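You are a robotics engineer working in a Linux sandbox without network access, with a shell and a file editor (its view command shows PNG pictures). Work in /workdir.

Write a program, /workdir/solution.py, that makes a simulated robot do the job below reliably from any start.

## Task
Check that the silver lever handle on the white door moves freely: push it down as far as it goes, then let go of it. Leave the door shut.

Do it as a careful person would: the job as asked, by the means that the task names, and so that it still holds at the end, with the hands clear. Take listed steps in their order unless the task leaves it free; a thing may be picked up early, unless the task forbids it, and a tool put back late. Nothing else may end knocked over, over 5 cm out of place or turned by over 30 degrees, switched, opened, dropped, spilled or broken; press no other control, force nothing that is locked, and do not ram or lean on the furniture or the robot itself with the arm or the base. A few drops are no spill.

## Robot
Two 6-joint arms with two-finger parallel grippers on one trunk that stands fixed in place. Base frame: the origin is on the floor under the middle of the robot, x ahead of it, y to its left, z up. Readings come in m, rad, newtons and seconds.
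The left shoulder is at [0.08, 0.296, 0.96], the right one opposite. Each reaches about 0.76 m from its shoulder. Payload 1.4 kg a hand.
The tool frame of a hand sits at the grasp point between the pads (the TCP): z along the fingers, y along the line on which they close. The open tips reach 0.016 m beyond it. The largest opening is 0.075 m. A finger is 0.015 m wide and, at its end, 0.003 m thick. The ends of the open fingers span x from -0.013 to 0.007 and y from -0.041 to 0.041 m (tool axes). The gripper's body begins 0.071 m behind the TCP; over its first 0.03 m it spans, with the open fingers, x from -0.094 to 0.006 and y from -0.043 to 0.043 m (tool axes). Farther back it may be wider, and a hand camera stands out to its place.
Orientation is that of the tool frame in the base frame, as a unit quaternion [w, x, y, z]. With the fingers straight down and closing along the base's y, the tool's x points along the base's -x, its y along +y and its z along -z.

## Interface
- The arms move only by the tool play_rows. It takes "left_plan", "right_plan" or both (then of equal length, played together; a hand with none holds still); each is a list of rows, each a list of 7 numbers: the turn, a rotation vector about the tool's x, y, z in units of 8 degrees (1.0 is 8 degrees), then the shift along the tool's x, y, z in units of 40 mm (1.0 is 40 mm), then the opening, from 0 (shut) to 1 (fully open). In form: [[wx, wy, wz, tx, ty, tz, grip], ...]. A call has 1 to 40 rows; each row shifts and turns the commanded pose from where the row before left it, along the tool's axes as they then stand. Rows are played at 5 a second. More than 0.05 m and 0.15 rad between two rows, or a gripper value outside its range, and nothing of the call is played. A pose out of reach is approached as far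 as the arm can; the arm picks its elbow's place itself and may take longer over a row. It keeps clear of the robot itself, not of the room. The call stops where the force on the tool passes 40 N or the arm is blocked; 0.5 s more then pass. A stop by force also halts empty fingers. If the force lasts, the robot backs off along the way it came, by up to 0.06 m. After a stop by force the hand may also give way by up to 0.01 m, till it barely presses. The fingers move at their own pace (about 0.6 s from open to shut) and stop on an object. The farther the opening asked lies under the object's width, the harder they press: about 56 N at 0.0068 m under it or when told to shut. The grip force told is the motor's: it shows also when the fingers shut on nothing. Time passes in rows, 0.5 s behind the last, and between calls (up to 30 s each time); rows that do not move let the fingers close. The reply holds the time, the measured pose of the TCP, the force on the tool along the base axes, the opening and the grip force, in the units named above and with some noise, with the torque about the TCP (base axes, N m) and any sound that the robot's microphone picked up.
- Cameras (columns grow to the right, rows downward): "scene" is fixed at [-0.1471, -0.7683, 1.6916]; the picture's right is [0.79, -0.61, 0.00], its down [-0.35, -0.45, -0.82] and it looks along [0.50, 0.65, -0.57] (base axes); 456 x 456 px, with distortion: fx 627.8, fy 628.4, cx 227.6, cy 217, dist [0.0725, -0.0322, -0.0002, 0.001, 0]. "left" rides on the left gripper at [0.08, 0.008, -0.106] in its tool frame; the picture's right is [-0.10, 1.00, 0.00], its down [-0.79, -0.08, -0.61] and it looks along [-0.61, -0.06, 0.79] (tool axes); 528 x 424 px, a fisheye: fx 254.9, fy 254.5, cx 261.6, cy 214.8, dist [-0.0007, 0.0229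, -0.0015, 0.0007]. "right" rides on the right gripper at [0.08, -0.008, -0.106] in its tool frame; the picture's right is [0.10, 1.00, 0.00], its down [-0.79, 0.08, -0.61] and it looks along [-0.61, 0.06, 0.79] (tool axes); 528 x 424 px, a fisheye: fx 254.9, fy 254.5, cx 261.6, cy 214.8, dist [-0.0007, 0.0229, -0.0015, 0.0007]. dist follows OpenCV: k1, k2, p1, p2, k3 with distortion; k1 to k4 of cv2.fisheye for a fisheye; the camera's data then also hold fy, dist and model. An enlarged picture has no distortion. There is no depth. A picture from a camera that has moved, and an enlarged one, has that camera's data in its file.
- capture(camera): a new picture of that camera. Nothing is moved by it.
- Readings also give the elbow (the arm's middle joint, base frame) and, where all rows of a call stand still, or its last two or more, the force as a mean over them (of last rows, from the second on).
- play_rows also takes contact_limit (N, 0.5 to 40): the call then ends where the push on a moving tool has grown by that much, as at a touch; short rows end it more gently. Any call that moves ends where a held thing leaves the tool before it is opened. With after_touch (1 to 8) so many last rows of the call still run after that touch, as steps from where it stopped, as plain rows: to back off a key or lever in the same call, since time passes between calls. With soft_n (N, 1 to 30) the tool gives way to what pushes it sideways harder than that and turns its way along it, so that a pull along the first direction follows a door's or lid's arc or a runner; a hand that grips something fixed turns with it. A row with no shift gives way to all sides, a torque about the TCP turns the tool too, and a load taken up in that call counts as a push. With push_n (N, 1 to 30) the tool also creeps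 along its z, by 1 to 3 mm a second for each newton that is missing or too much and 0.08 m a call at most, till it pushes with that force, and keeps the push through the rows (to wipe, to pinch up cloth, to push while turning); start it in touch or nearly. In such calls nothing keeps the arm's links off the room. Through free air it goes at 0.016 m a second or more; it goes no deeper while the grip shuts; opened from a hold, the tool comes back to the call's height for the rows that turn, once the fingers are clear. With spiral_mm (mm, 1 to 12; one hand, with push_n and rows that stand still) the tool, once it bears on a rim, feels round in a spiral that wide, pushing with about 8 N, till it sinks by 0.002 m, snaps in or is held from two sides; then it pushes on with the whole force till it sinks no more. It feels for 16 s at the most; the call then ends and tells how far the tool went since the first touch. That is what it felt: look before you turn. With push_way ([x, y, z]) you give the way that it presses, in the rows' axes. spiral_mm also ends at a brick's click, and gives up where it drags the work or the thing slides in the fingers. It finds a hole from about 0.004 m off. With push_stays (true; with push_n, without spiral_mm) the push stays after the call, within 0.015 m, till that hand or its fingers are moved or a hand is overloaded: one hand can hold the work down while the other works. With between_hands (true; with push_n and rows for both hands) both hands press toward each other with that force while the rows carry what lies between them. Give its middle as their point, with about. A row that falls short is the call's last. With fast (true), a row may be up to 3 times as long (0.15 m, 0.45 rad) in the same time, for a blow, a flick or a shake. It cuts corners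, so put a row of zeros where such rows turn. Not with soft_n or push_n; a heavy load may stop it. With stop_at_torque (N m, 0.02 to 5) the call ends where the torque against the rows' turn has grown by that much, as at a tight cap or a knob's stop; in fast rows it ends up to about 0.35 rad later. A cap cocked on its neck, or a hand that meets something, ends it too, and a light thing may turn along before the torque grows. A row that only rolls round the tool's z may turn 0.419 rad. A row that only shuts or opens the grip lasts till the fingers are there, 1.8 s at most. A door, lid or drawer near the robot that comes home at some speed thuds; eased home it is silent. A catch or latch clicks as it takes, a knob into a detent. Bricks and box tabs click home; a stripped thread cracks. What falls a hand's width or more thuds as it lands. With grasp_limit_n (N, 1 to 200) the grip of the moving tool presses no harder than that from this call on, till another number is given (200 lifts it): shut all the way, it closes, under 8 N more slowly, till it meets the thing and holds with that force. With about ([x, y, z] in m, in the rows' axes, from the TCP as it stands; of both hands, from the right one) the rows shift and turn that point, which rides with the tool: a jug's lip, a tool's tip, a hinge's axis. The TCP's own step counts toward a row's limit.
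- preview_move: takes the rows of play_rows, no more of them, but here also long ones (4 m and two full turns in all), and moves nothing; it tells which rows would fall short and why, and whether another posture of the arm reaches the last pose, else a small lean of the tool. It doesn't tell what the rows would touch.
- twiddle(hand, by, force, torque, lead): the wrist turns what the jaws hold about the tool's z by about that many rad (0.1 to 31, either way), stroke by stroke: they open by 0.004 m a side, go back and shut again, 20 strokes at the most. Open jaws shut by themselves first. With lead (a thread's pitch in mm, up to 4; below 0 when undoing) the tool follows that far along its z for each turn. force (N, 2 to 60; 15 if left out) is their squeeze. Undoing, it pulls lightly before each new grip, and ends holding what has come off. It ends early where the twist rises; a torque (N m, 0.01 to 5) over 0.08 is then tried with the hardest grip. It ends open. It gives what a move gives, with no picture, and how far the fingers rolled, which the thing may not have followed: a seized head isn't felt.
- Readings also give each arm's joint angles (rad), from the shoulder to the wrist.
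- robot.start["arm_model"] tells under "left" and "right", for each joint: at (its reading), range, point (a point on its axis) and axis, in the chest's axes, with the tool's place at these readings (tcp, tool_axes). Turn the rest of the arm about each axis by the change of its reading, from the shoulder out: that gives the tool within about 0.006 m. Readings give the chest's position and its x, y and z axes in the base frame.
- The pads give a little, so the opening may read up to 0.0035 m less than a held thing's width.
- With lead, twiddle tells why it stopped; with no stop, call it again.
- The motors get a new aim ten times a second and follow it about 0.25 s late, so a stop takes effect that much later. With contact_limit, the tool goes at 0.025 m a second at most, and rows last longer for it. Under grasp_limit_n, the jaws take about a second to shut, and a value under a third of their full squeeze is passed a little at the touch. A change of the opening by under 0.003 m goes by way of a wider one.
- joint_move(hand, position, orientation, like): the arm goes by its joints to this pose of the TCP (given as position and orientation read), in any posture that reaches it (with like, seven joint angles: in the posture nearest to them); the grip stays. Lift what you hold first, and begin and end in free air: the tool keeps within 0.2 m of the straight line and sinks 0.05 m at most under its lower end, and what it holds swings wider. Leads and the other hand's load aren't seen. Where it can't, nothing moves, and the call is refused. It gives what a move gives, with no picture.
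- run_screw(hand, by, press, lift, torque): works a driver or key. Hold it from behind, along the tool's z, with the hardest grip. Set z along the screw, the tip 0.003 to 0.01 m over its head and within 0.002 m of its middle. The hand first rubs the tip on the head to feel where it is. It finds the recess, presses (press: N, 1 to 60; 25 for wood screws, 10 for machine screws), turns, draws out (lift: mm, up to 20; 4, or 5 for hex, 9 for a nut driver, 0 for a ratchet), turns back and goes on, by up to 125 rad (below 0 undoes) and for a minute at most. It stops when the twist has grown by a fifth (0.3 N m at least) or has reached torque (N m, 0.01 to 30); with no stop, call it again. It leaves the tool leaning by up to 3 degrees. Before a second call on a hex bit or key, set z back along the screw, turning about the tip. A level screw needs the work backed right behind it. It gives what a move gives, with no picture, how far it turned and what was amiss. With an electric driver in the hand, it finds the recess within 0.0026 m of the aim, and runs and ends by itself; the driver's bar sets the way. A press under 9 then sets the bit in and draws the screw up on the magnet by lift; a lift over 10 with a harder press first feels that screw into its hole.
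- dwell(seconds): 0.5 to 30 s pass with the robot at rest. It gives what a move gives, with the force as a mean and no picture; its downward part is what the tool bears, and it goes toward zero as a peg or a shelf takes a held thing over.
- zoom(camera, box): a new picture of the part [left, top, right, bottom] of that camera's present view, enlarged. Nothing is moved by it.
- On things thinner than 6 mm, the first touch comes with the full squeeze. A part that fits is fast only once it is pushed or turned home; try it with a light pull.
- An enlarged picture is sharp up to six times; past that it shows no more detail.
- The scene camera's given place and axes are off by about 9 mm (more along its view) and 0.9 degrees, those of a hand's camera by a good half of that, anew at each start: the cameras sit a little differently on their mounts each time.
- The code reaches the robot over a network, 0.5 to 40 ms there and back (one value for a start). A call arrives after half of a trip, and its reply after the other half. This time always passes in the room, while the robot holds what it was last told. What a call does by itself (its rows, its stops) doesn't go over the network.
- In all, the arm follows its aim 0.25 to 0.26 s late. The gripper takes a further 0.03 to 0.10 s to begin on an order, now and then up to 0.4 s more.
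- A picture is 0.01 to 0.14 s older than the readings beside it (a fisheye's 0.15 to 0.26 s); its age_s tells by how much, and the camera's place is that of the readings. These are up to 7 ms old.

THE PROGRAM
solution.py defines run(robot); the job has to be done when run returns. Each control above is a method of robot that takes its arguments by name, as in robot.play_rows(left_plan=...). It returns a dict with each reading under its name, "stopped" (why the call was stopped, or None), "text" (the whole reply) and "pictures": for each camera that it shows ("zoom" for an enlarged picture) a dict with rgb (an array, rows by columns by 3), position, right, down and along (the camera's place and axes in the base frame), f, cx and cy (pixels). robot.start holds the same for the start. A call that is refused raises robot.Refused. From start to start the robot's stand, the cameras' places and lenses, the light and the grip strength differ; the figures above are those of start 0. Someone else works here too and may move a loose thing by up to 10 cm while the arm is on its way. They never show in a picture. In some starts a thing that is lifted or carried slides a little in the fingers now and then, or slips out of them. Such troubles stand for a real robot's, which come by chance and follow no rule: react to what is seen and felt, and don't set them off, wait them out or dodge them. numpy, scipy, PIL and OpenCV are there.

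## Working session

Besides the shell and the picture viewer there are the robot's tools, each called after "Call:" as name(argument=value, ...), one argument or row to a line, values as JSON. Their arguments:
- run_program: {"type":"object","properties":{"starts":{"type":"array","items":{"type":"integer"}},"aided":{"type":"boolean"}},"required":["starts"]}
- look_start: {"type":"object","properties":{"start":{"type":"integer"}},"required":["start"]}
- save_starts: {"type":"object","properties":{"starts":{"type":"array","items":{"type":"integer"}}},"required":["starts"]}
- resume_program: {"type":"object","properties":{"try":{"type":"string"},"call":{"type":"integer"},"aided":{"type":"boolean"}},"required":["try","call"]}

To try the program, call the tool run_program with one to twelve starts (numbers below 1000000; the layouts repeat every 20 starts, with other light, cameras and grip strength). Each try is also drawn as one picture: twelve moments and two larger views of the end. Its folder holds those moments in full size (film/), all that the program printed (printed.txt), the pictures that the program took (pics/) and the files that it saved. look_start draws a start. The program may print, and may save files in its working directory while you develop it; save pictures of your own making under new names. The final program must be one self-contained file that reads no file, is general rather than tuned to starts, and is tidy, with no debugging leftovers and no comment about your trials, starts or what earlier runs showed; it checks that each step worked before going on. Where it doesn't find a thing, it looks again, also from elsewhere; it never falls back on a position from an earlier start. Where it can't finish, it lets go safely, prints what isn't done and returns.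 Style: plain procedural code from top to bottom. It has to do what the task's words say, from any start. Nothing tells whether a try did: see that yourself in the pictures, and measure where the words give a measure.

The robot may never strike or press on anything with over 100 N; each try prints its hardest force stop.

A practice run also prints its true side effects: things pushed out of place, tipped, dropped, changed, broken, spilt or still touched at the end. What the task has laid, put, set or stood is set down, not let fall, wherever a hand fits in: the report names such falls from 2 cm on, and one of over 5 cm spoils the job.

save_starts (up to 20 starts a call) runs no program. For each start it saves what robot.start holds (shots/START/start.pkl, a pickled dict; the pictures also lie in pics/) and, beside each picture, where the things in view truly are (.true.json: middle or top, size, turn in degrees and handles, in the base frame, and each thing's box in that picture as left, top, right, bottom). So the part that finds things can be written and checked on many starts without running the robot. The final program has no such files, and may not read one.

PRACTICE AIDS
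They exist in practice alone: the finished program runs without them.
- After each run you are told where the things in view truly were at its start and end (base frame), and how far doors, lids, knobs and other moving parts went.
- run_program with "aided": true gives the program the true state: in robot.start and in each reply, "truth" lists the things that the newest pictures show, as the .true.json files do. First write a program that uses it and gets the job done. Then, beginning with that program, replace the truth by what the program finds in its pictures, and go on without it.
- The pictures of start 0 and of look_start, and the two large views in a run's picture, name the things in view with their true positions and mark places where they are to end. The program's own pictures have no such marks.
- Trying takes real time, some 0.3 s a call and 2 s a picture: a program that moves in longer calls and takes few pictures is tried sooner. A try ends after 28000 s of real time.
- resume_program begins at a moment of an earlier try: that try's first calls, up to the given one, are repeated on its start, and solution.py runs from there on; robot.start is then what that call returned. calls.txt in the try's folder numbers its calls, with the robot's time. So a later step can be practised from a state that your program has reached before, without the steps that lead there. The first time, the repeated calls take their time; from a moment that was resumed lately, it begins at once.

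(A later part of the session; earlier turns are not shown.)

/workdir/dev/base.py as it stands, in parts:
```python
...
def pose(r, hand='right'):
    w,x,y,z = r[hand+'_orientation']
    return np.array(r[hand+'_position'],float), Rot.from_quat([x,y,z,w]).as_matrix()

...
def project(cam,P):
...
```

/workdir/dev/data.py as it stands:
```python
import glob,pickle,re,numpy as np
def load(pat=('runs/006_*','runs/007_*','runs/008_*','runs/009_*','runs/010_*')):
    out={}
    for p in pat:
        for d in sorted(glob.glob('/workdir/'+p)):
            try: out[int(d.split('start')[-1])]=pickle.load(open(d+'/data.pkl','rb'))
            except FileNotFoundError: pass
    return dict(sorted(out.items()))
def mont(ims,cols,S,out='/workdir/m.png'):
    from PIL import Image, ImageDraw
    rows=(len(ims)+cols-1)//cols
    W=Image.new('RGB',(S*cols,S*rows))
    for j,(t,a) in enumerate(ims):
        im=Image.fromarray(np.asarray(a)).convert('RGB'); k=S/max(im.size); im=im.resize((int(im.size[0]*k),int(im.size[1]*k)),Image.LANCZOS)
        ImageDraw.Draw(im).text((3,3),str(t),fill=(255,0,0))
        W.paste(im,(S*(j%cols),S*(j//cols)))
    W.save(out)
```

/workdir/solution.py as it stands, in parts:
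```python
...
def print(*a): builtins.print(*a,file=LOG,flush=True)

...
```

View /workdir/m.png

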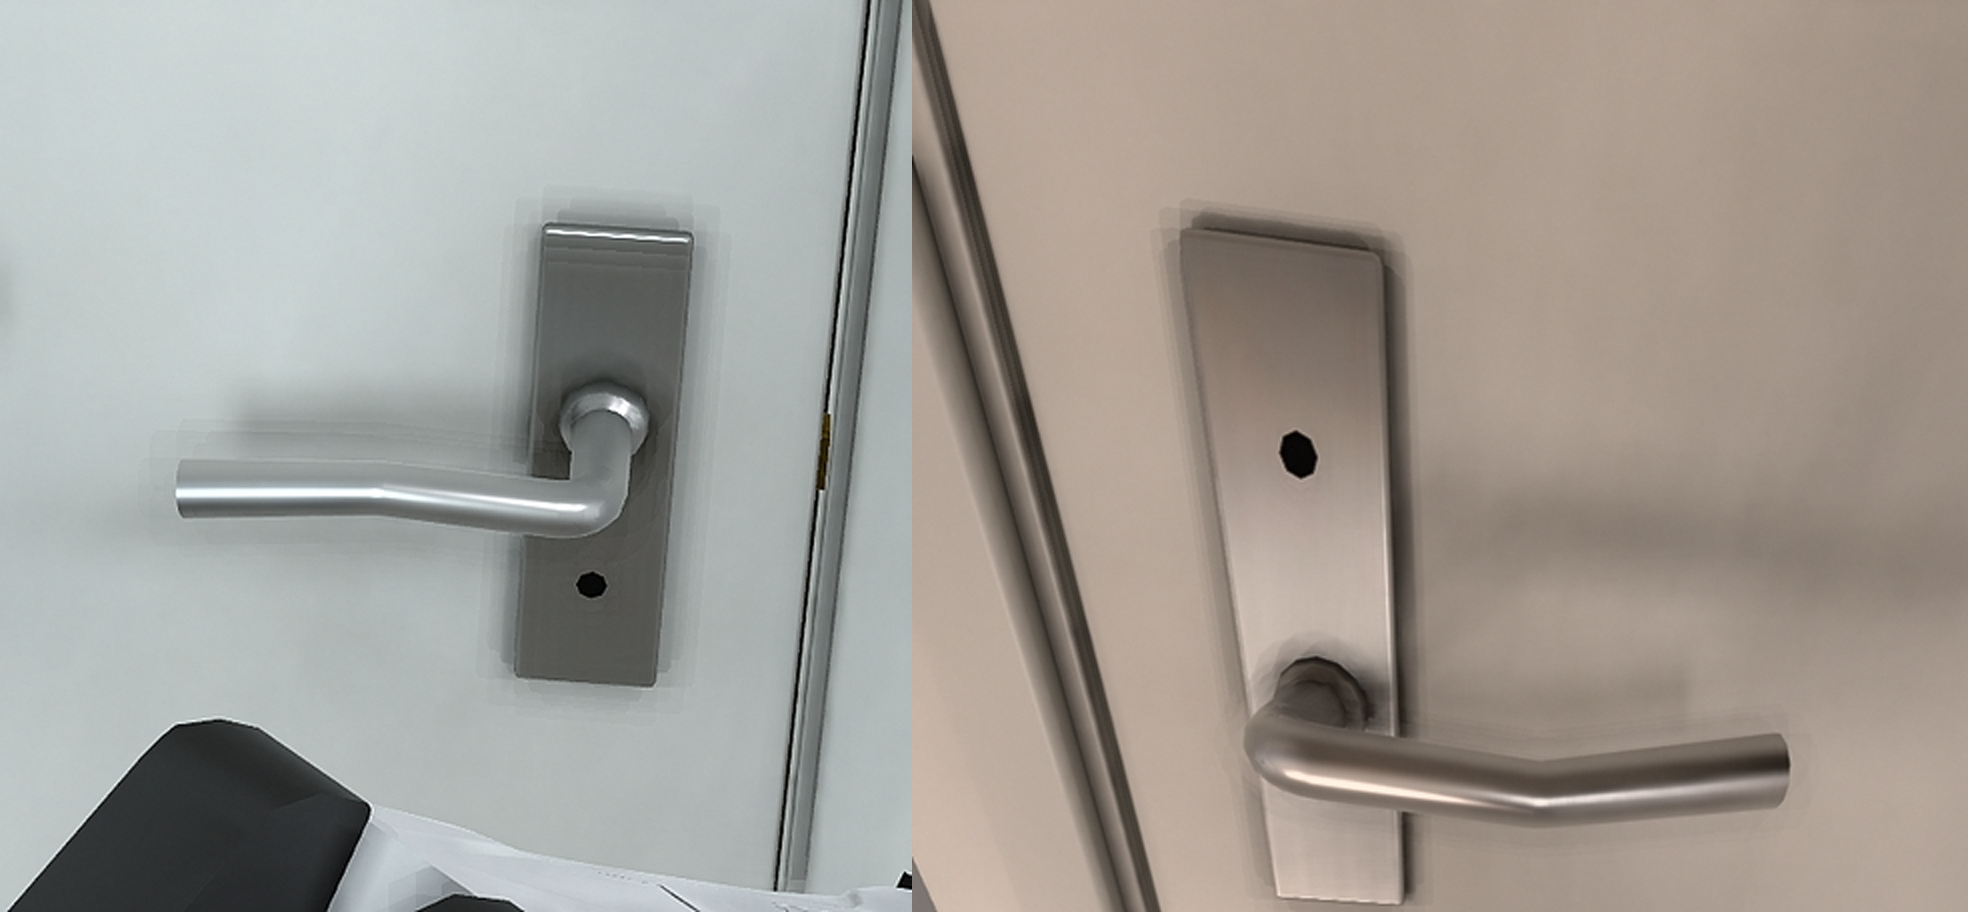

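```bash
cd /workdir/dev; cat > init.py <<'EOF'
from data import *
from base import *
from scipy.optimize import least_squares
D=load()
up=np.array([0,0,1.])
def frame(n): return np.column_stack([np.cross(up,n),up,n])
def pts(s):
    w,z0,z1,zk,L,nt,uk,nk,zt=s; t=0.006
    return np.array([[-w/2,z1,t],[w/2,z1,t],[-w/2,z0,t],[w/2,z0,t],[0,zk,t],[-L,zt,nt],[-uk,zt,nk],[0,0,t+.002]])
obs=[(0,'scene',np.array([(543,234),(693,241),(515,677),(656,686),(591,585),(178,489),(380,489),(604,418)])/2),
     (5,'near',np.array([(490,904),(367,897),(471,254),(270,230),(386,455),(873,770),(628,793),(405,700)])/2)]
def res(x):
    s=x[:9];out=[]
    for j,(k,t,px) in enumerate(obs):
        d=x[9+6*j:15+6*j]; R=Rot.from_rotvec(d[3:]).as_matrix()@frame(D[k]['n'])
        P=D[k]['piv']+d[:3]+pts(s)@R.T
        out+=list((project(D[k][t]['pic'],P)-px).ravel())
        out+=list(d[:3]/(0.01 if j==0 else 0.03))+list(d[3:]/(0.015 if j==0 else 0.1))
    return out
r=least_squares(res,np.r_[.045,-.1,.07,-.06,.125,.05,.06,.06,0,np.zeros(12)])
print(np.round(r.x,4),np.round(r.fun,1))
EOF
python3 init.py
```

```text
[ 0.0416 -0.0918  0.0583 -0.0555  0.1137  0.0684  0.058   0.0678  0.0088
 -0.0086  0.008  -0.0004  0.0277 -0.0215  0.0077 -0.0038  0.003   0.0193
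  0.0866 -0.1494 -0.0755] [-1.5 -1.1 -0.8 -0.1  0.   0.9  0.3  1.2  0.8 -2.1  0.6 -3.1  1.1  2.9
 -0.4  1.4 -0.9  0.8 -0.   1.8 -1.4  0.5  2.3 -1.7 -1.7  0.6 -3.8 -0.1
 -0.4  1.2  0.7 -1.2  0.   8.2  1.4 -8.   2.3  0.9 -0.1  0.1  0.6  0.9
 -1.5 -0.8]
```

```bash
cd /workdir/dev; cat > vis.py <<'EOF'
import cv2, numpy as np
from scipy.optimize import least_squares
from scipy.spatial.transform import Rotation
from scipy.ndimage import map_coordinates
from base import project
UP=np.array([0,0,1.])
S=dict(w=.021,z0=-.092,z1=.058,t=.005,zk=-.055,rk=.0045,rb=.0085,n0=.058,uk=.06,nk=.06,L=.118,nt=.052,z0b=0.,zkb=0.001,ztb=0.001)
def turn(v): return Rotation.from_rotvec(v).as_matrix()
def unit(v): return v/np.linalg.norm(v,axis=-1,keepdims=True)
def upright(n): return np.column_stack([np.cross(UP,n),UP,n])

def outline(lever,cam,S=S):
    """edge points and tangents in the base frame, part ids"""
    o,A,side,ang=lever['at'],lever['axes'],lever['side'],lever['angle']
    eye=(cam['position']-o)@A
    P=[];T=[];K=[]
    c=np.array([[-S['w'],S['z0'],S['t']],[S['w'],S['z0'],S['t']],[S['w'],S['z1'],S['t']],[-S['w'],S['z1'],S['t']]])
    for i,m in enumerate((8,16,8,16)):
        a,b=c[i],c[(i+1)%4]
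        P.append(a+np.linspace(.08,.92,m)[:,None]*(b-a));T.append(np.tile(unit(b-a),(m,1)));K+=[i]*m
    w=np.arange(8)*np.pi/4
    P.append(np.c_[S['rk']*np.cos(w),S['zk']+S['rk']*np.sin(w),0*w+S['t']]);T.append(np.c_[-np.sin(w),np.cos(w),0*w]);K+=[4]*8
    bar=np.array([[.015*side,S['z0b'],S['n0']],[S['uk']*side,S['zkb'],S['nk']],[S['L']*side,S['ztb'],S['nt']]])@turn([0,0,-side*ang]).T
    for a,b in zip(bar,bar[1:]):
        mid=a+np.linspace(.06,.94,8)[:,None]*(b-a); t=unit(b-a)
        off=unit(np.cross(t,mid-eye))
        for j,sg in enumerate((-1,1)):
            P.append(mid+sg*S['rb']*off);T.append(np.tile(t,(8,1)));K+=[5+j]*8
    e1=unit(np.cross(t,b-eye)); e2=np.cross(t,e1); e2*=np.sign(e2@(b-eye))*np.sign(t@(eye-b))*-1*-1
    w=np.linspace(-.6,.6,5)[:,None]
    P.append(b+S['rb']*(np.sin(w)*e1+np.cos(w)*e2));T.append(np.cos(w)*e1-np.sin(w)*e2);K+=[7]*5
    P=o+np.vstack(P)@A.T;T=np.vstack(T)@A.T
    px=project(cam,P); d=unit(project(cam,P+1e-4*T)-px)
    return px,d[:,::-1]*[1,-1],np.array(K)

def gradients(pic,sigma=1.0):
    g=cv2.GaussianBlur(pic['rgb'].astype(np.float32).mean(2),(0,0),sigma)
    return np.gradient(g,axis=1),np.gradient(g,axis=0)

def moved(lever,x):
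    l=dict(lever); R=turn(x[3:6]); c=lever['axes']@[lever['side']*.03,-.01,.02]
    l['axes']=R@lever['axes']; l['at']=lever['at']+x[:3]+c-R@c; l['angle']=lever['angle']+x[6]
    return l

def edges_near(grad,px,nor,reach):
    s=np.arange(-reach,reach+.01,.5)
    q=px[:,None]+s[None,:,None]*nor[:,None]
    gx,gy=[map_coordinates(g,[q[...,1],q[...,0]],order=1) for g in grad]
    across=np.abs(gx*nor[:,:1]+gy*nor[:,1:]); along=np.abs(gx*nor[:,1:]-gy*nor[:,:1])
    e=np.maximum(across-along,0)
    peak=np.zeros_like(e); peak[:,1:-1]=e[:,1:-1]*((e[:,1:-1]>=e[:,:-2])&(e[:,1:-1]>=e[:,2:]))
    j=np.argmax(np.sqrt(peak)*np.exp(-.5*(s/reach)**2),1); i=np.arange(len(px))
    return q[i,j],peak[i,j]

def refine(pic,lever,sig,reaches=(12,9,6,4,3),S=S):
    grad=gradients(pic); x=np.zeros(7)
    for reach in reaches:
        px,nor,K=outline(moved(lever,x),pic,S)
        q,e=edges_near(grad,px,nor,reach); w=np.sqrt(np.minimum(e/4,1))
        f=lambda x:np.r_[w*((outline(moved(lever,x),pic,S)[0]-q)*nor).sum(1),x/sig]
        x=least_squares(f,x,loss='cauchy',f_scale=reach/3,x_scale=sig,max_nfev=6).x
    l=moved(lever,x)
    px,nor,K=outline(l,pic,S); q,e=edges_near(grad,px,nor,3)
    return l,(q,e,nor,K)

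def draw(pic,lever,k=2,S=S):
    a=cv2.resize(pic['rgb'],None,fx=k,fy=k,interpolation=cv2.INTER_CUBIC)
    for p in outline(lever,pic,S)[0]: cv2.circle(a,(int((p[0]+.5)*k),int((p[1]+.5)*k)),3,(255,0,0),-1)
    return a

def edge_maps(pic,shrink,spread):
    g=cv2.resize(pic['rgb'].astype(np.float32).mean(2),None,fx=1/shrink,fy=1/shrink,interpolation=cv2.INTER_AREA)
    g=cv2.GaussianBlur(g,(0,0),.7); gx,gy=np.gradient(g,axis=1),np.gradient(g,axis=0)
    maps=[]
    for w in np.arange(12)*np.pi/12:
        e=np.maximum(np.abs(gx*np.cos(w)+gy*np.sin(w))-1.5*np.abs(gy*np.cos(w)-gx*np.sin(w)),0).astype(np.float32)
        e=e/(e+3)
        e=cv2.GaussianBlur(cv2.dilate(e,np.ones((spread,spread))),(0,0),.8)
        maps.append(e)
    return np.array(maps)

def ray(cam,px):
    x,y=(px[0]-cam['cx'])/cam['f'],(px[1]-cam['cy'])/cam['f']
    z=1
    if cam.get('model')=='fisheye':
        r=np.hypot(x,y)+1e-9; z=r/np.tan(r)
    return unit(x*cam['right']+y*cam['down']+z*cam['along'])

def match(pic,maps,shrink,guesses,reach):
    pad=reach+200
    M=np.pad(maps,((0,0),(pad,pad),(pad,pad))); out=[]
    for l in guesses:
        px,nor,K=outline(l,pic)
        ij=np.round((px+.5)/shrink-.5).astype(int)+pad-reach
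        if ij.min()<0 or (ij.max(0)+2*reach>=M.shape[:0:-1]).any(): continue
        b=np.round(np.arctan2(nor[:,1],nor[:,0])/np.pi*12).astype(int)%12
        sc=sum(M[k,j:j+2*reach+1,i:i+2*reach+1] for (i,j),k in zip(ij,b))/len(b)
        _,v,_,at=cv2.minMaxLoc(sc)
        c=project(pic,l['at']); d=np.linalg.norm(l['at']-pic['position'])
        new=l['at']+d*(ray(pic,c+(np.array(at)-reach)*shrink)-ray(pic,c))
        out.append((v,dict(l,at=new)))
    return sorted(out,key=lambda t:-t[0])
EOF
cat > t1.py <<'EOF'
from data import *
from vis import *
import itertools,time
D=load()
fits={}
ims=[]
for k in D:
  for t in ('scene','far','near','over'):
    if k==11 and t=='over': continue
    pic=D[k][t]['pic']; t0=time.time()
    l0=dict(at=D[k]['piv'],axes=upright(D[k]['n']),side=-1,angle=0.)
    maps=edge_maps(pic,3,3)
    v=unit(l0['at']-pic['position']); d=np.linalg.norm(l0['at']-pic['position'])
    if t=='scene': G=[l0]; sig=np.r_[.02,.02,.02,.02,.02,.02,1e-4]
    else:
        A=l0['axes']; sig=np.r_[.03,.03,.03,.1,.1,.1,1e-4]
        G=[dict(l0,at=l0['at']+v*d*s,axes=turn(A@np.array([p,y,r]))@A) for s in (-.12,-.06,0,.06,.12) for r in (-.16,-.08,0,.08,.16) for p in (-.12,0,.12) for y in (-.12,0,.12)]
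    m=match(pic,maps,3,G,50)
    l,(q,e,nor,K)=refine(pic,m[0][1],sig)
    fits[k,t]=l
    print(k,t,'%.2f'%m[0][0],'q=%.2f'%(e>2).mean(),np.round((l['at']-l0['at'])@l0['axes']*1e3),np.round(np.degrees(Rotation.from_matrix(l0['axes'].T@l['axes']).as_rotvec()),1),'%.1fs'%(time.time()-t0))
    if k in (0,9,16,11): ims.append((f'{k} {t}',draw(pic,l)))
pickle.dump(fits,open('fits.pkl','wb'))
mont(ims,4,400)
EOF
python3 t1.py
```

```text
0 scene 0.73 q=0.73 [-12. -16. -27.] [ 0.2  0.5 -0.7] 0.1s
0 far 0.76 q=0.73 [-7. 27.  0.] [6.5 1.3 3.2] 0.3s
0 near 0.73 q=0.54 [-3. 28. -7.] [  4.  -16.9   1.8] 0.3s
0 over 0.70 q=0.61 [-0. 30. -6.] [ -0.5 -15.2   1. ] 0.3s
2 scene 0.71 q=0.57 [-32.  -3.  -5.] [ 0.4  1.4 -0.7] 0.1s
2 far 0.73 q=0.76 [ -6. -14. -11.] [ 4.   6.8 -2.8] 0.4s
2 near 0.73 q=0.66 [ -3. -10. -10.] [ 0.8  5.5 -2.7] 0.4s
2 over 0.75 q=0.75 [  2.  -8. -12.] [-1.6 -4.7 -4. ] 0.4s
3 scene 0.79 q=0.78 [-10.   6.  -8.] [-0.1  3.1 -0.2] 0.1s
3 far 0.67 q=0.60 [  9. -26.  -3.] [ 6.2  7.3 -1.9] 0.5s
3 near 0.65 q=0.43 [ -4. -24.  21.] [ 4.5 15.1 -0.3] 0.5s
3 over 0.70 q=0.70 [  4. -16.  -3.] [-2.3 -8.8 -4. ] 0.4s
4 scene 0.72 q=0.70 [-11.   2.   9.] [ 0.1 -0.3 -0.4] 0.1s
4 far 0.79 q=0.69 [  2. -11. -13.] [ 4.4 10.7  0.7] 0.5s
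4 near 0.73 q=0.62 [  2.  -8. -12.] [4.1 4.4 0.9] 0.5s
4 over 0.74 q=0.74 [  4.  -4. -17.] [ 0.2  1.7 -0. ] 0.4s
5 scene 0.74 q=0.72 [ 14. -12. -26.] [ 0.  -0.5  0.5] 0.2s
5 far 0.78 q=0.73 [-1. 24.  1.] [6.4 2.2 2. ] 0.4s
5 near 0.74 q=0.55 [-2. 25. -6.] [ 6.2 -5.3  1.3] 0.4s
5 over 0.73 q=0.66 [  2.  23. -21.] [-11.2 -14.7  -2.4] 0.4s
6 scene 0.74 q=0.73 [  2.  -6. -12.] [-0.3 -0.1 -0.5] 0.1s
6 far 0.74 q=0.74 [ -3. -13. -11.] [4.3 8.7 1.3] 0.4s
6 near 0.73 q=0.68 [ -1.  -9. -10.] [1.3 6.4 0.9] 0.5s
6 over 0.70 q=0.67 [  3.  -5. -12.] [ -2.9 -21.1  -0.9] 0.5s
7 scene 0.78 q=0.87 [ -5. -23. -43.] [-0.7 -0.4 -0.5] 0.1s
7 far 0.80 q=0.71 [-17.  14.  -8.] [ 8.   7.2 -1. ] 0.5s
7 near 0.77 q=0.76 [-11.  10.  -4.] [ 7.2  7.8 -0.6] 0.5s
7 over 0.74 q=0.78 [-5. 10. -5.] [ 1.6 -1.4 -2.3] 0.4s
8 scene 0.71 q=0.72 [  7.   5. -26.] [ 0.9 -0.5 -1. ] 0.2s
8 far 0.61 q=0.53 [  3. -34. -16.] [  6.2 -17.1  -4.1] 0.4s
8 near 0.60 q=0.54 [  4. -26. -13.] [ 2.8 -1.9 -2.9] 0.3s
8 over 0.65 q=0.48 [ -2. -34.   5.] [-2.   3.5 -4. ] 0.3s
9 scene 0.75 q=0.74 [ 19. -11. -24.] [ 0.1 -0.4  1.3] 0.1s
9 far 0.68 q=0.58 [  9. -20.  -8.] [ 8.1 -0.2 -1. ] 0.3s
9 near 0.65 q=0.47 [  5. -29.  -3.] [-4.2 -1.7 -3.5] 0.3s
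9 over 0.65 q=0.52 [ -5. -28.  16.] [-0.2  3.  -3.3] 0.3s
10 scene 0.67 q=0.68 [-12.   3. -16.] [ 0.3  1.3 -0.8] 0.1s
10 far 0.69 q=0.53 [  4.  42. -16.] [  6.7 -10.6   5.4] 0.4s
10 near 0.73 q=0.59 [  3.  43. -16.] [  6.5 -17.1   4.5] 0.3s
10 over 0.64 q=0.56 [  3.  50. -14.] [ -5.7 -13.6   1.6] 0.3s
11 scene 0.71 q=0.71 [ 13. -16. -17.] [0.1 1.3 1.5] 0.1s
11 far 0.63 q=0.48 [-13.  74.   6.] [ 12.9 -18.4   3. ] 0.3s
11 near 0.64 q=0.54 [-11.  75.  -8.] [ -1.1 -12.2   1.1] 0.4s
12 scene 0.75 q=0.77 [-22. -23. -18.] [-0.2  1.1 -1. ] 0.1s
12 far 0.66 q=0.68 [ 13. -22. -23.] [1.7 6.7 2.1] 0.4s
12 near 0.65 q=0.48 [ 10. -18. -11.] [2.9 4.7 2.8] 0.4s
12 over 0.73 q=0.81 [ 17.  -8. -28.] [ -8.4 -21.4  -1.1] 0.4s
13 scene 0.69 q=0.68 [5. 7. 7.] [-0.1 -2.6  0.3] 0.1s
13 far 0.77 q=0.77 [-5.  7. -4.] [ 6.   4.9 -0.8] 0.4s
13 near 0.73 q=0.70 [-4.  6. -4.] [ 4.   4.  -0.8] 0.4s
13 over 0.74 q=0.76 [-2.  5. -2.] [ 0.8 -5.3 -2.6] 0.3s
14 scene 0.70 q=0.76 [  1. -10.  -5.] [ 0.2  3.1 -0. ] 0.1s
14 far 0.75 q=0.74 [  7.   5. -15.] [3.1 2.2 1.6] 0.3s
14 near 0.74 q=0.75 [  5.   7. -15.] [4.1 0.9 1.8] 0.4s
14 over 0.74 q=0.77 [  5.  10. -12.] [-1.5 -8.6  0.2] 0.4s
16 scene 0.72 q=0.66 [-15.   7.   2.] [ 0.6  1.  -0.6] 0.1s
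16 far 0.78 q=0.70 [  2.   4. -18.] [5.9 4.6 3. ] 0.3s
16 near 0.75 q=0.67 [  3.   4. -12.] [5.  4.8 2.9] 0.4s
16 over 0.74 q=0.77 [  7.   9. -15.] [-1.4 -7.7  0.6] 0.5s
```

View /workdir/m.png

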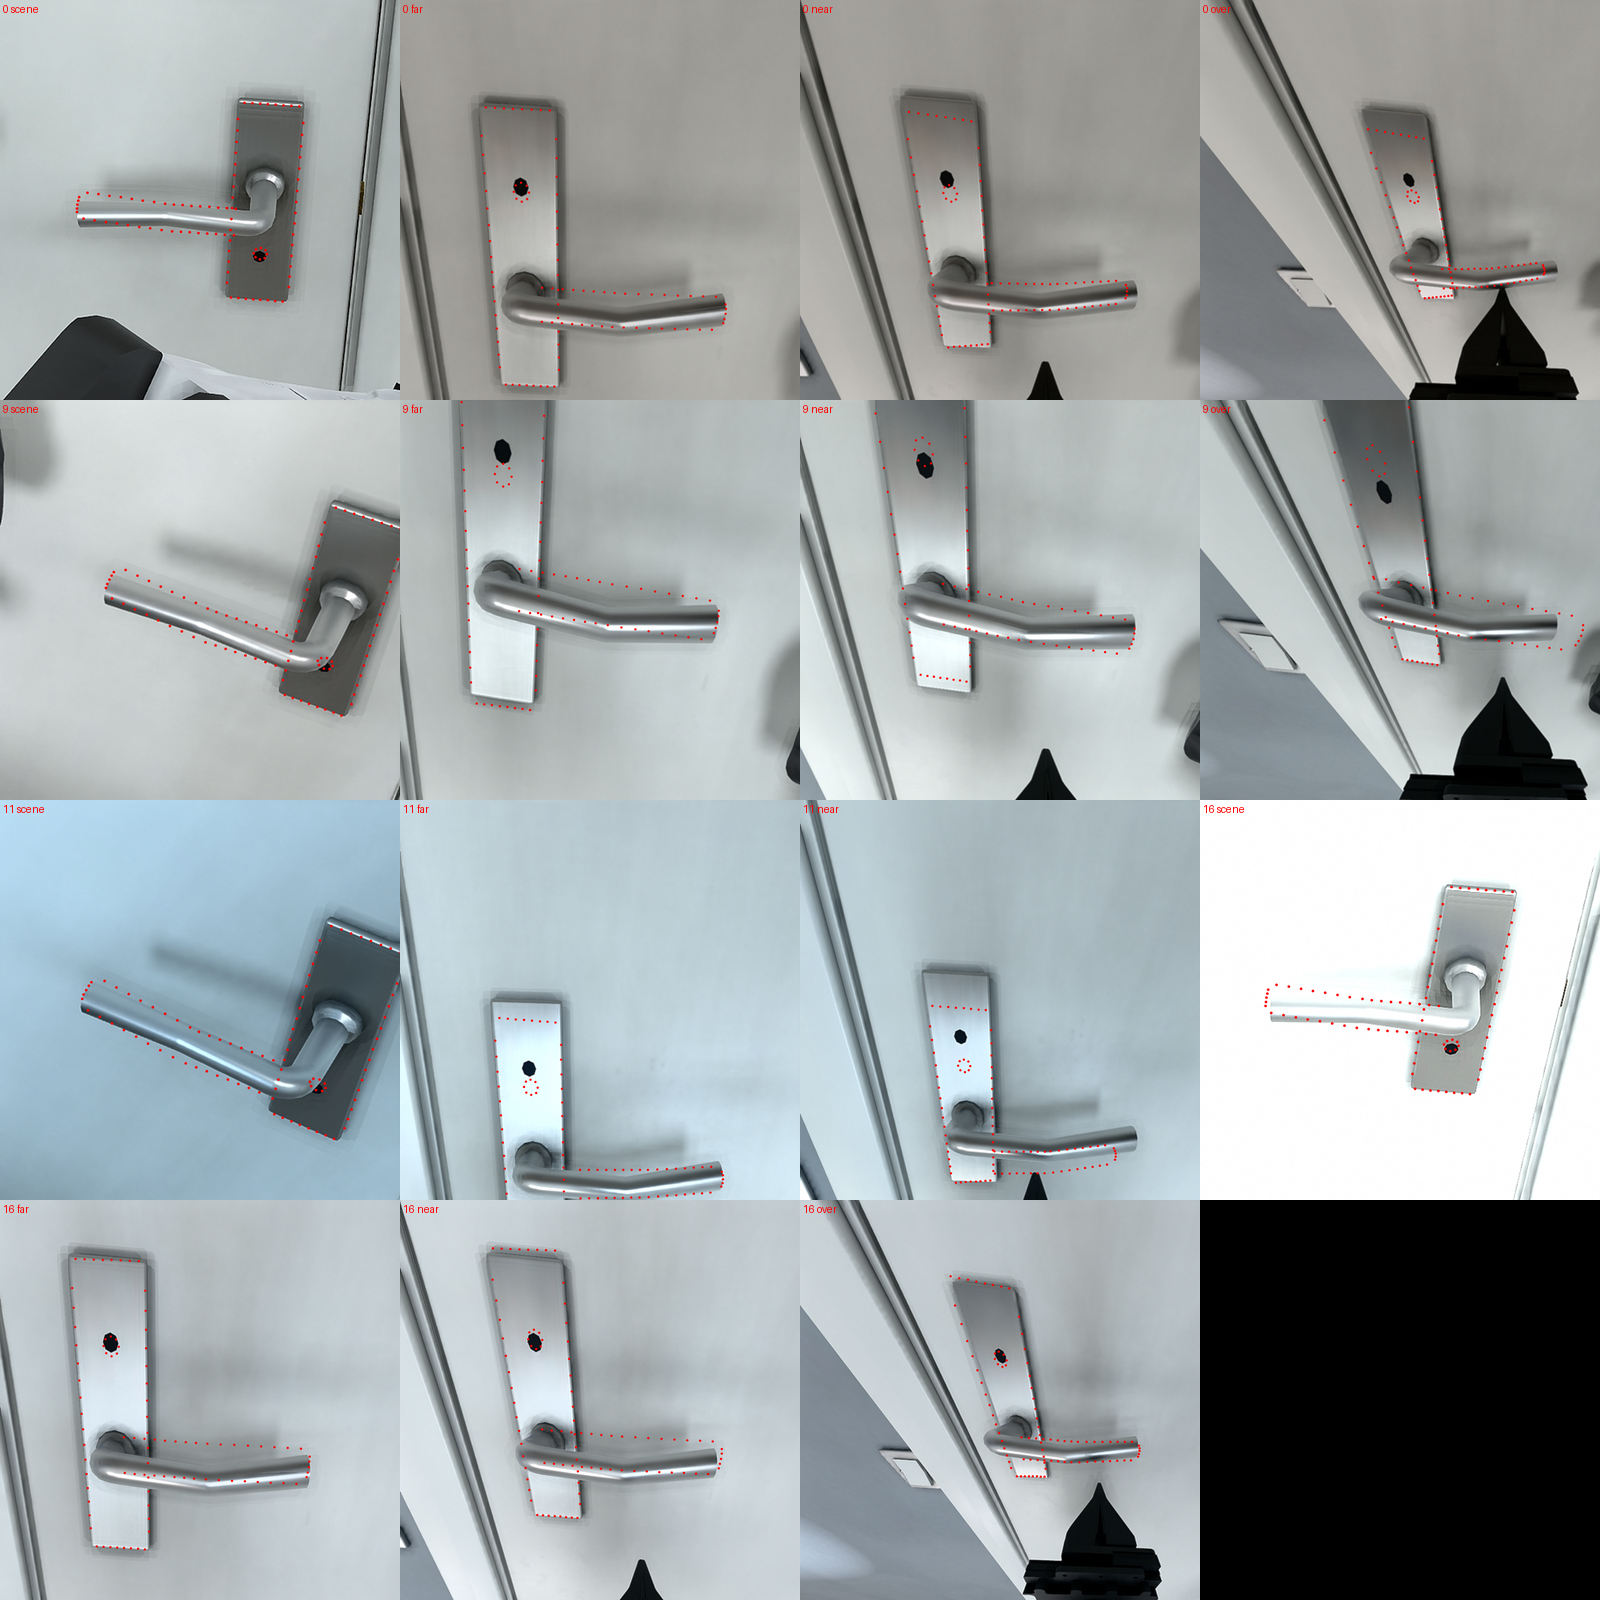

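```bash
cd /workdir/dev; cat > init2.py <<'EOF'
from data import *
from base import *
from scipy.optimize import least_squares
D=load()
up=np.array([0,0,1.])
def frame(n): return np.column_stack([np.cross(up,n),up,n])
def pts(s):
    w,z0,z1,zk,L,nt,uk,nk,zt,zkb=s; t=0.006
    return np.array([[-w/2,z1,t],[w/2,z1,t],[-w/2,z0,t],[w/2,z0,t],[0,zk,t],[-L,zt,nt],[-uk,zkb,nk],[0,0,t+.002]])
N=np.nan
obs=[(0,'scene',np.array([(543,234),(693,241),(515,677),(656,686),(591,585),(178,489),(380,489),(604,418)])/2),
     (5,'near',np.array([(490,904),(367,897),(471,254),(270,230),(386,455),(873,770),(628,793),(405,700)])/2),
     (16,'far',(np.array([(149,1549),(93,1547),(148,1261),(69,1256),(110,1342),(310,1466),(207,1475),(N,N)])-[0,1200])*1.32),
     (11,'scene',(np.array([(327,922),(N,N),(269,1110),(340,1139),(317,1089),(85,1003),(N,N),(337,1019)])-[0,800])*1.14),
     (16,'over',(np.array([(1048,1477),(1017,1476),(1016,1289),(954,1281),(1000,1356),(1139,1447),(1068,1454),(N,N)])-[800,1200])*1.32),
     (11,'near',(np.array([(996,1181),(951,1181),(989,976),(923,971),(960,1036),(1137,1138),(1046,1149),(N,N)])-[800,800])*1.32)]
def res(x):
    s=x[:10];out=[]
    for j,(k,t,px) in enumerate(obs):
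        d=x[10+6*j:16+6*j]; R=Rot.from_rotvec(d[3:]).as_matrix()@frame(D[k]['n'])
        P=D[k]['piv']+d[:3]+pts(s)@R.T
        out+=list(np.nan_to_num(project(D[k][t]['pic'],P)-px).ravel())
        out+=list(d[:3]/(0.015 if t=='scene' else 0.03))+list(d[3:]/(0.015 if t=='scene' else 0.1))
    return out
r=least_squares(res,np.r_[.045,-.1,.07,-.06,.125,.05,.06,.06,0,0,np.zeros(6*len(obs))])
print(np.round(r.x[:10],4));print(np.round(r.x[10:].reshape(-1,6),3));print(np.abs(r.fun).max())
EOF
python3 init2.py
```

```text
[ 0.0407 -0.088   0.0579 -0.0544  0.1151  0.0573  0.0592  0.0619 -0.003
  0.0045]
[[-0.008  0.008 -0.001  0.003  0.01   0.002]
 [-0.009  0.     0.018  0.041 -0.065 -0.028]
 [ 0.007  0.007  0.002  0.009 -0.063  0.029]
 [ 0.012 -0.009  0.001 -0.018 -0.015  0.013]
 [ 0.01   0.007  0.006 -0.008 -0.032 -0.009]
 [-0.021  0.003  0.052  0.063 -0.156 -0.001]]
3.166825572448431
```

```bash
cd /workdir/dev; sed -i 's/^S=dict.*/S=dict(w=.0208,z0=-.0898,z1=.059,t=.006,zk=-.0555,rk=.0045,rb=.008,n0=.061,uk=.06,nk=.063,L=.1175,nt=.0585,z0b=0.,zkb=0.0046,ztb=-0.003)/' vis.py; python3 t1.py > t1.out; cat > cal.py <<'EOF'
from data import *
from vis import *
import vis
from scipy.sparse import lil_matrix
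D=load(); fits=pickle.load(open('fits.pkl','rb'))
keys=[k for k in fits]
names=[n for n in S]
G={k:gradients(D[k[0]][k[1]]['pic']) for k in keys}
s0=np.array([S[n] for n in names]); s=s0.copy()
for it in range(4):
    Sd=dict(zip(names,s)); obs={}
    for k in keys:
        pic=D[k[0]][k[1]]['pic']
        px,nor,K=outline(fits[k],pic,Sd); q,e=edges_near(G[k],px,nor,5 if it<2 else 3); obs[k]=(q,nor,np.sqrt(np.minimum(e/4,1)))
    def one(k,Sd,x):
        pic=D[k[0]][k[1]]['pic']; l=moved(fits[k],np.r_[x,0]); q,nor,w=obs[k]
        r=w*((outline(l,pic,Sd)[0]-q)*nor).sum(1); r=np.sign(r)*np.sqrt(2*np.log1p(r*r/2))
        A=upright(D[k[0]]['n']); sc=k[1]=='scene'
        return np.r_[r,(l['at']-D[k[0]]['piv'])@A/([.015]*3 if sc else [.02,.03,.008]),Rotation.from_matrix(A.T@l['axes']).as_rotvec()/(.015 if sc else .07)]
    m=len(one(keys[0],Sd,np.zeros(6))); ns=len(s)
    def f(x): 
        Sd=dict(zip(names,x[:ns]))
        return np.concatenate([one(k,Sd,x[ns+6*j:ns+6+6*j]) for j,k in enumerate(keys)]+[(x[:ns]-s0)/np.array([.0002 if n in('t','z0b') else .003 for n in names])])
    sp=lil_matrix((m*len(keys)+ns,ns+6*len(keys))); sp[:,:ns]=1
    for j in range(len(keys)): sp[m*j:m*j+m,ns+6*j:ns+6*j+6]=1
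    r=least_squares(f,np.r_[s,np.zeros(6*len(keys))],jac_sparsity=sp,x_scale='jac',max_nfev=12,tr_options=dict(atol=1e-10,btol=1e-10,maxiter=2000))
    s=r.x[:ns]
    for j,k in enumerate(keys): fits[k]=moved(fits[k],np.r_[r.x[ns+6*j:ns+6+6*j],0])
    print(round(r.cost),{n:round(float(v),4) for n,v in zip(names,s)})
for t in ('scene','far','near','over'):
    E=np.array([np.r_[(fits[k]['at']-D[k[0]]['piv'])@upright(D[k[0]]['n'])*1e3,np.degrees(Rotation.from_matrix(upright(D[k[0]]['n']).T@fits[k]['axes']).as_rotvec())] for k in keys if k[1]==t])
    print(t,E.mean(0).round(1),E.std(0).round(1))
EOF
python3 cal.py
```

```text
2024 {'w': 0.0203, 'z0': -0.0883, 'z1': 0.0576, 't': 0.0059, 'zk': -0.0545, 'rk': 0.0041, 'rb': 0.0076, 'n0': 0.0589, 'uk': 0.0597, 'nk': 0.0603, 'L': 0.1153, 'nt': 0.055, 'z0b': 0.0, 'zkb': 0.004, 'ztb': -0.0035}
2001 {'w': 0.0203, 'z0': -0.0891, 'z1': 0.0573, 't': 0.0059, 'zk': -0.0551, 'rk': 0.0041, 'rb': 0.0074, 'n0': 0.0589, 'uk': 0.0604, 'nk': 0.0596, 'L': 0.1154, 'nt': 0.0542, 'z0b': 0.0, 'zkb': 0.0033, 'ztb': -0.0044}
1325 {'w': 0.0203, 'z0': -0.0895, 'z1': 0.0571, 't': 0.0059, 'zk': -0.0555, 'rk': 0.0042, 'rb': 0.0074, 'n0': 0.0592, 'uk': 0.0606, 'nk': 0.0596, 'L': 0.1153, 'nt': 0.0542, 'z0b': 0.0001, 'zkb': 0.003, 'ztb': -0.0048}
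1224 {'w': 0.0203, 'z0': -0.0898, 'z1': 0.057, 't': 0.0059, 'zk': -0.0557, 'rk': 0.0042, 'rb': 0.0074, 'n0': 0.0592, 'uk': 0.0607, 'nk': 0.0597, 'L': 0.1152, 'nt': 0.0542, 'z0b': 0.0001, 'zkb': 0.003, 'ztb': -0.0049}
scene [-2.6  7.9  4.5 -0.1  0.4 -0.3] [13.7  8.8  9.   0.4  0.8  0.6]
far [-0.8  4.5 -4.5  2.  -1.2 -0. ] [ 8.6 27.4 10.5  3.   7.4  2.7]
near [-1.6  4.5 -3.2  0.2 -0.1 -0.3] [ 5.7 27.7  7.2  2.6  4.2  2.5]
over [ 0.   2.  -6.2 -1.  -3.4 -1.1] [ 4.2 21.8  8.4  2.6  4.6  2.1]
```

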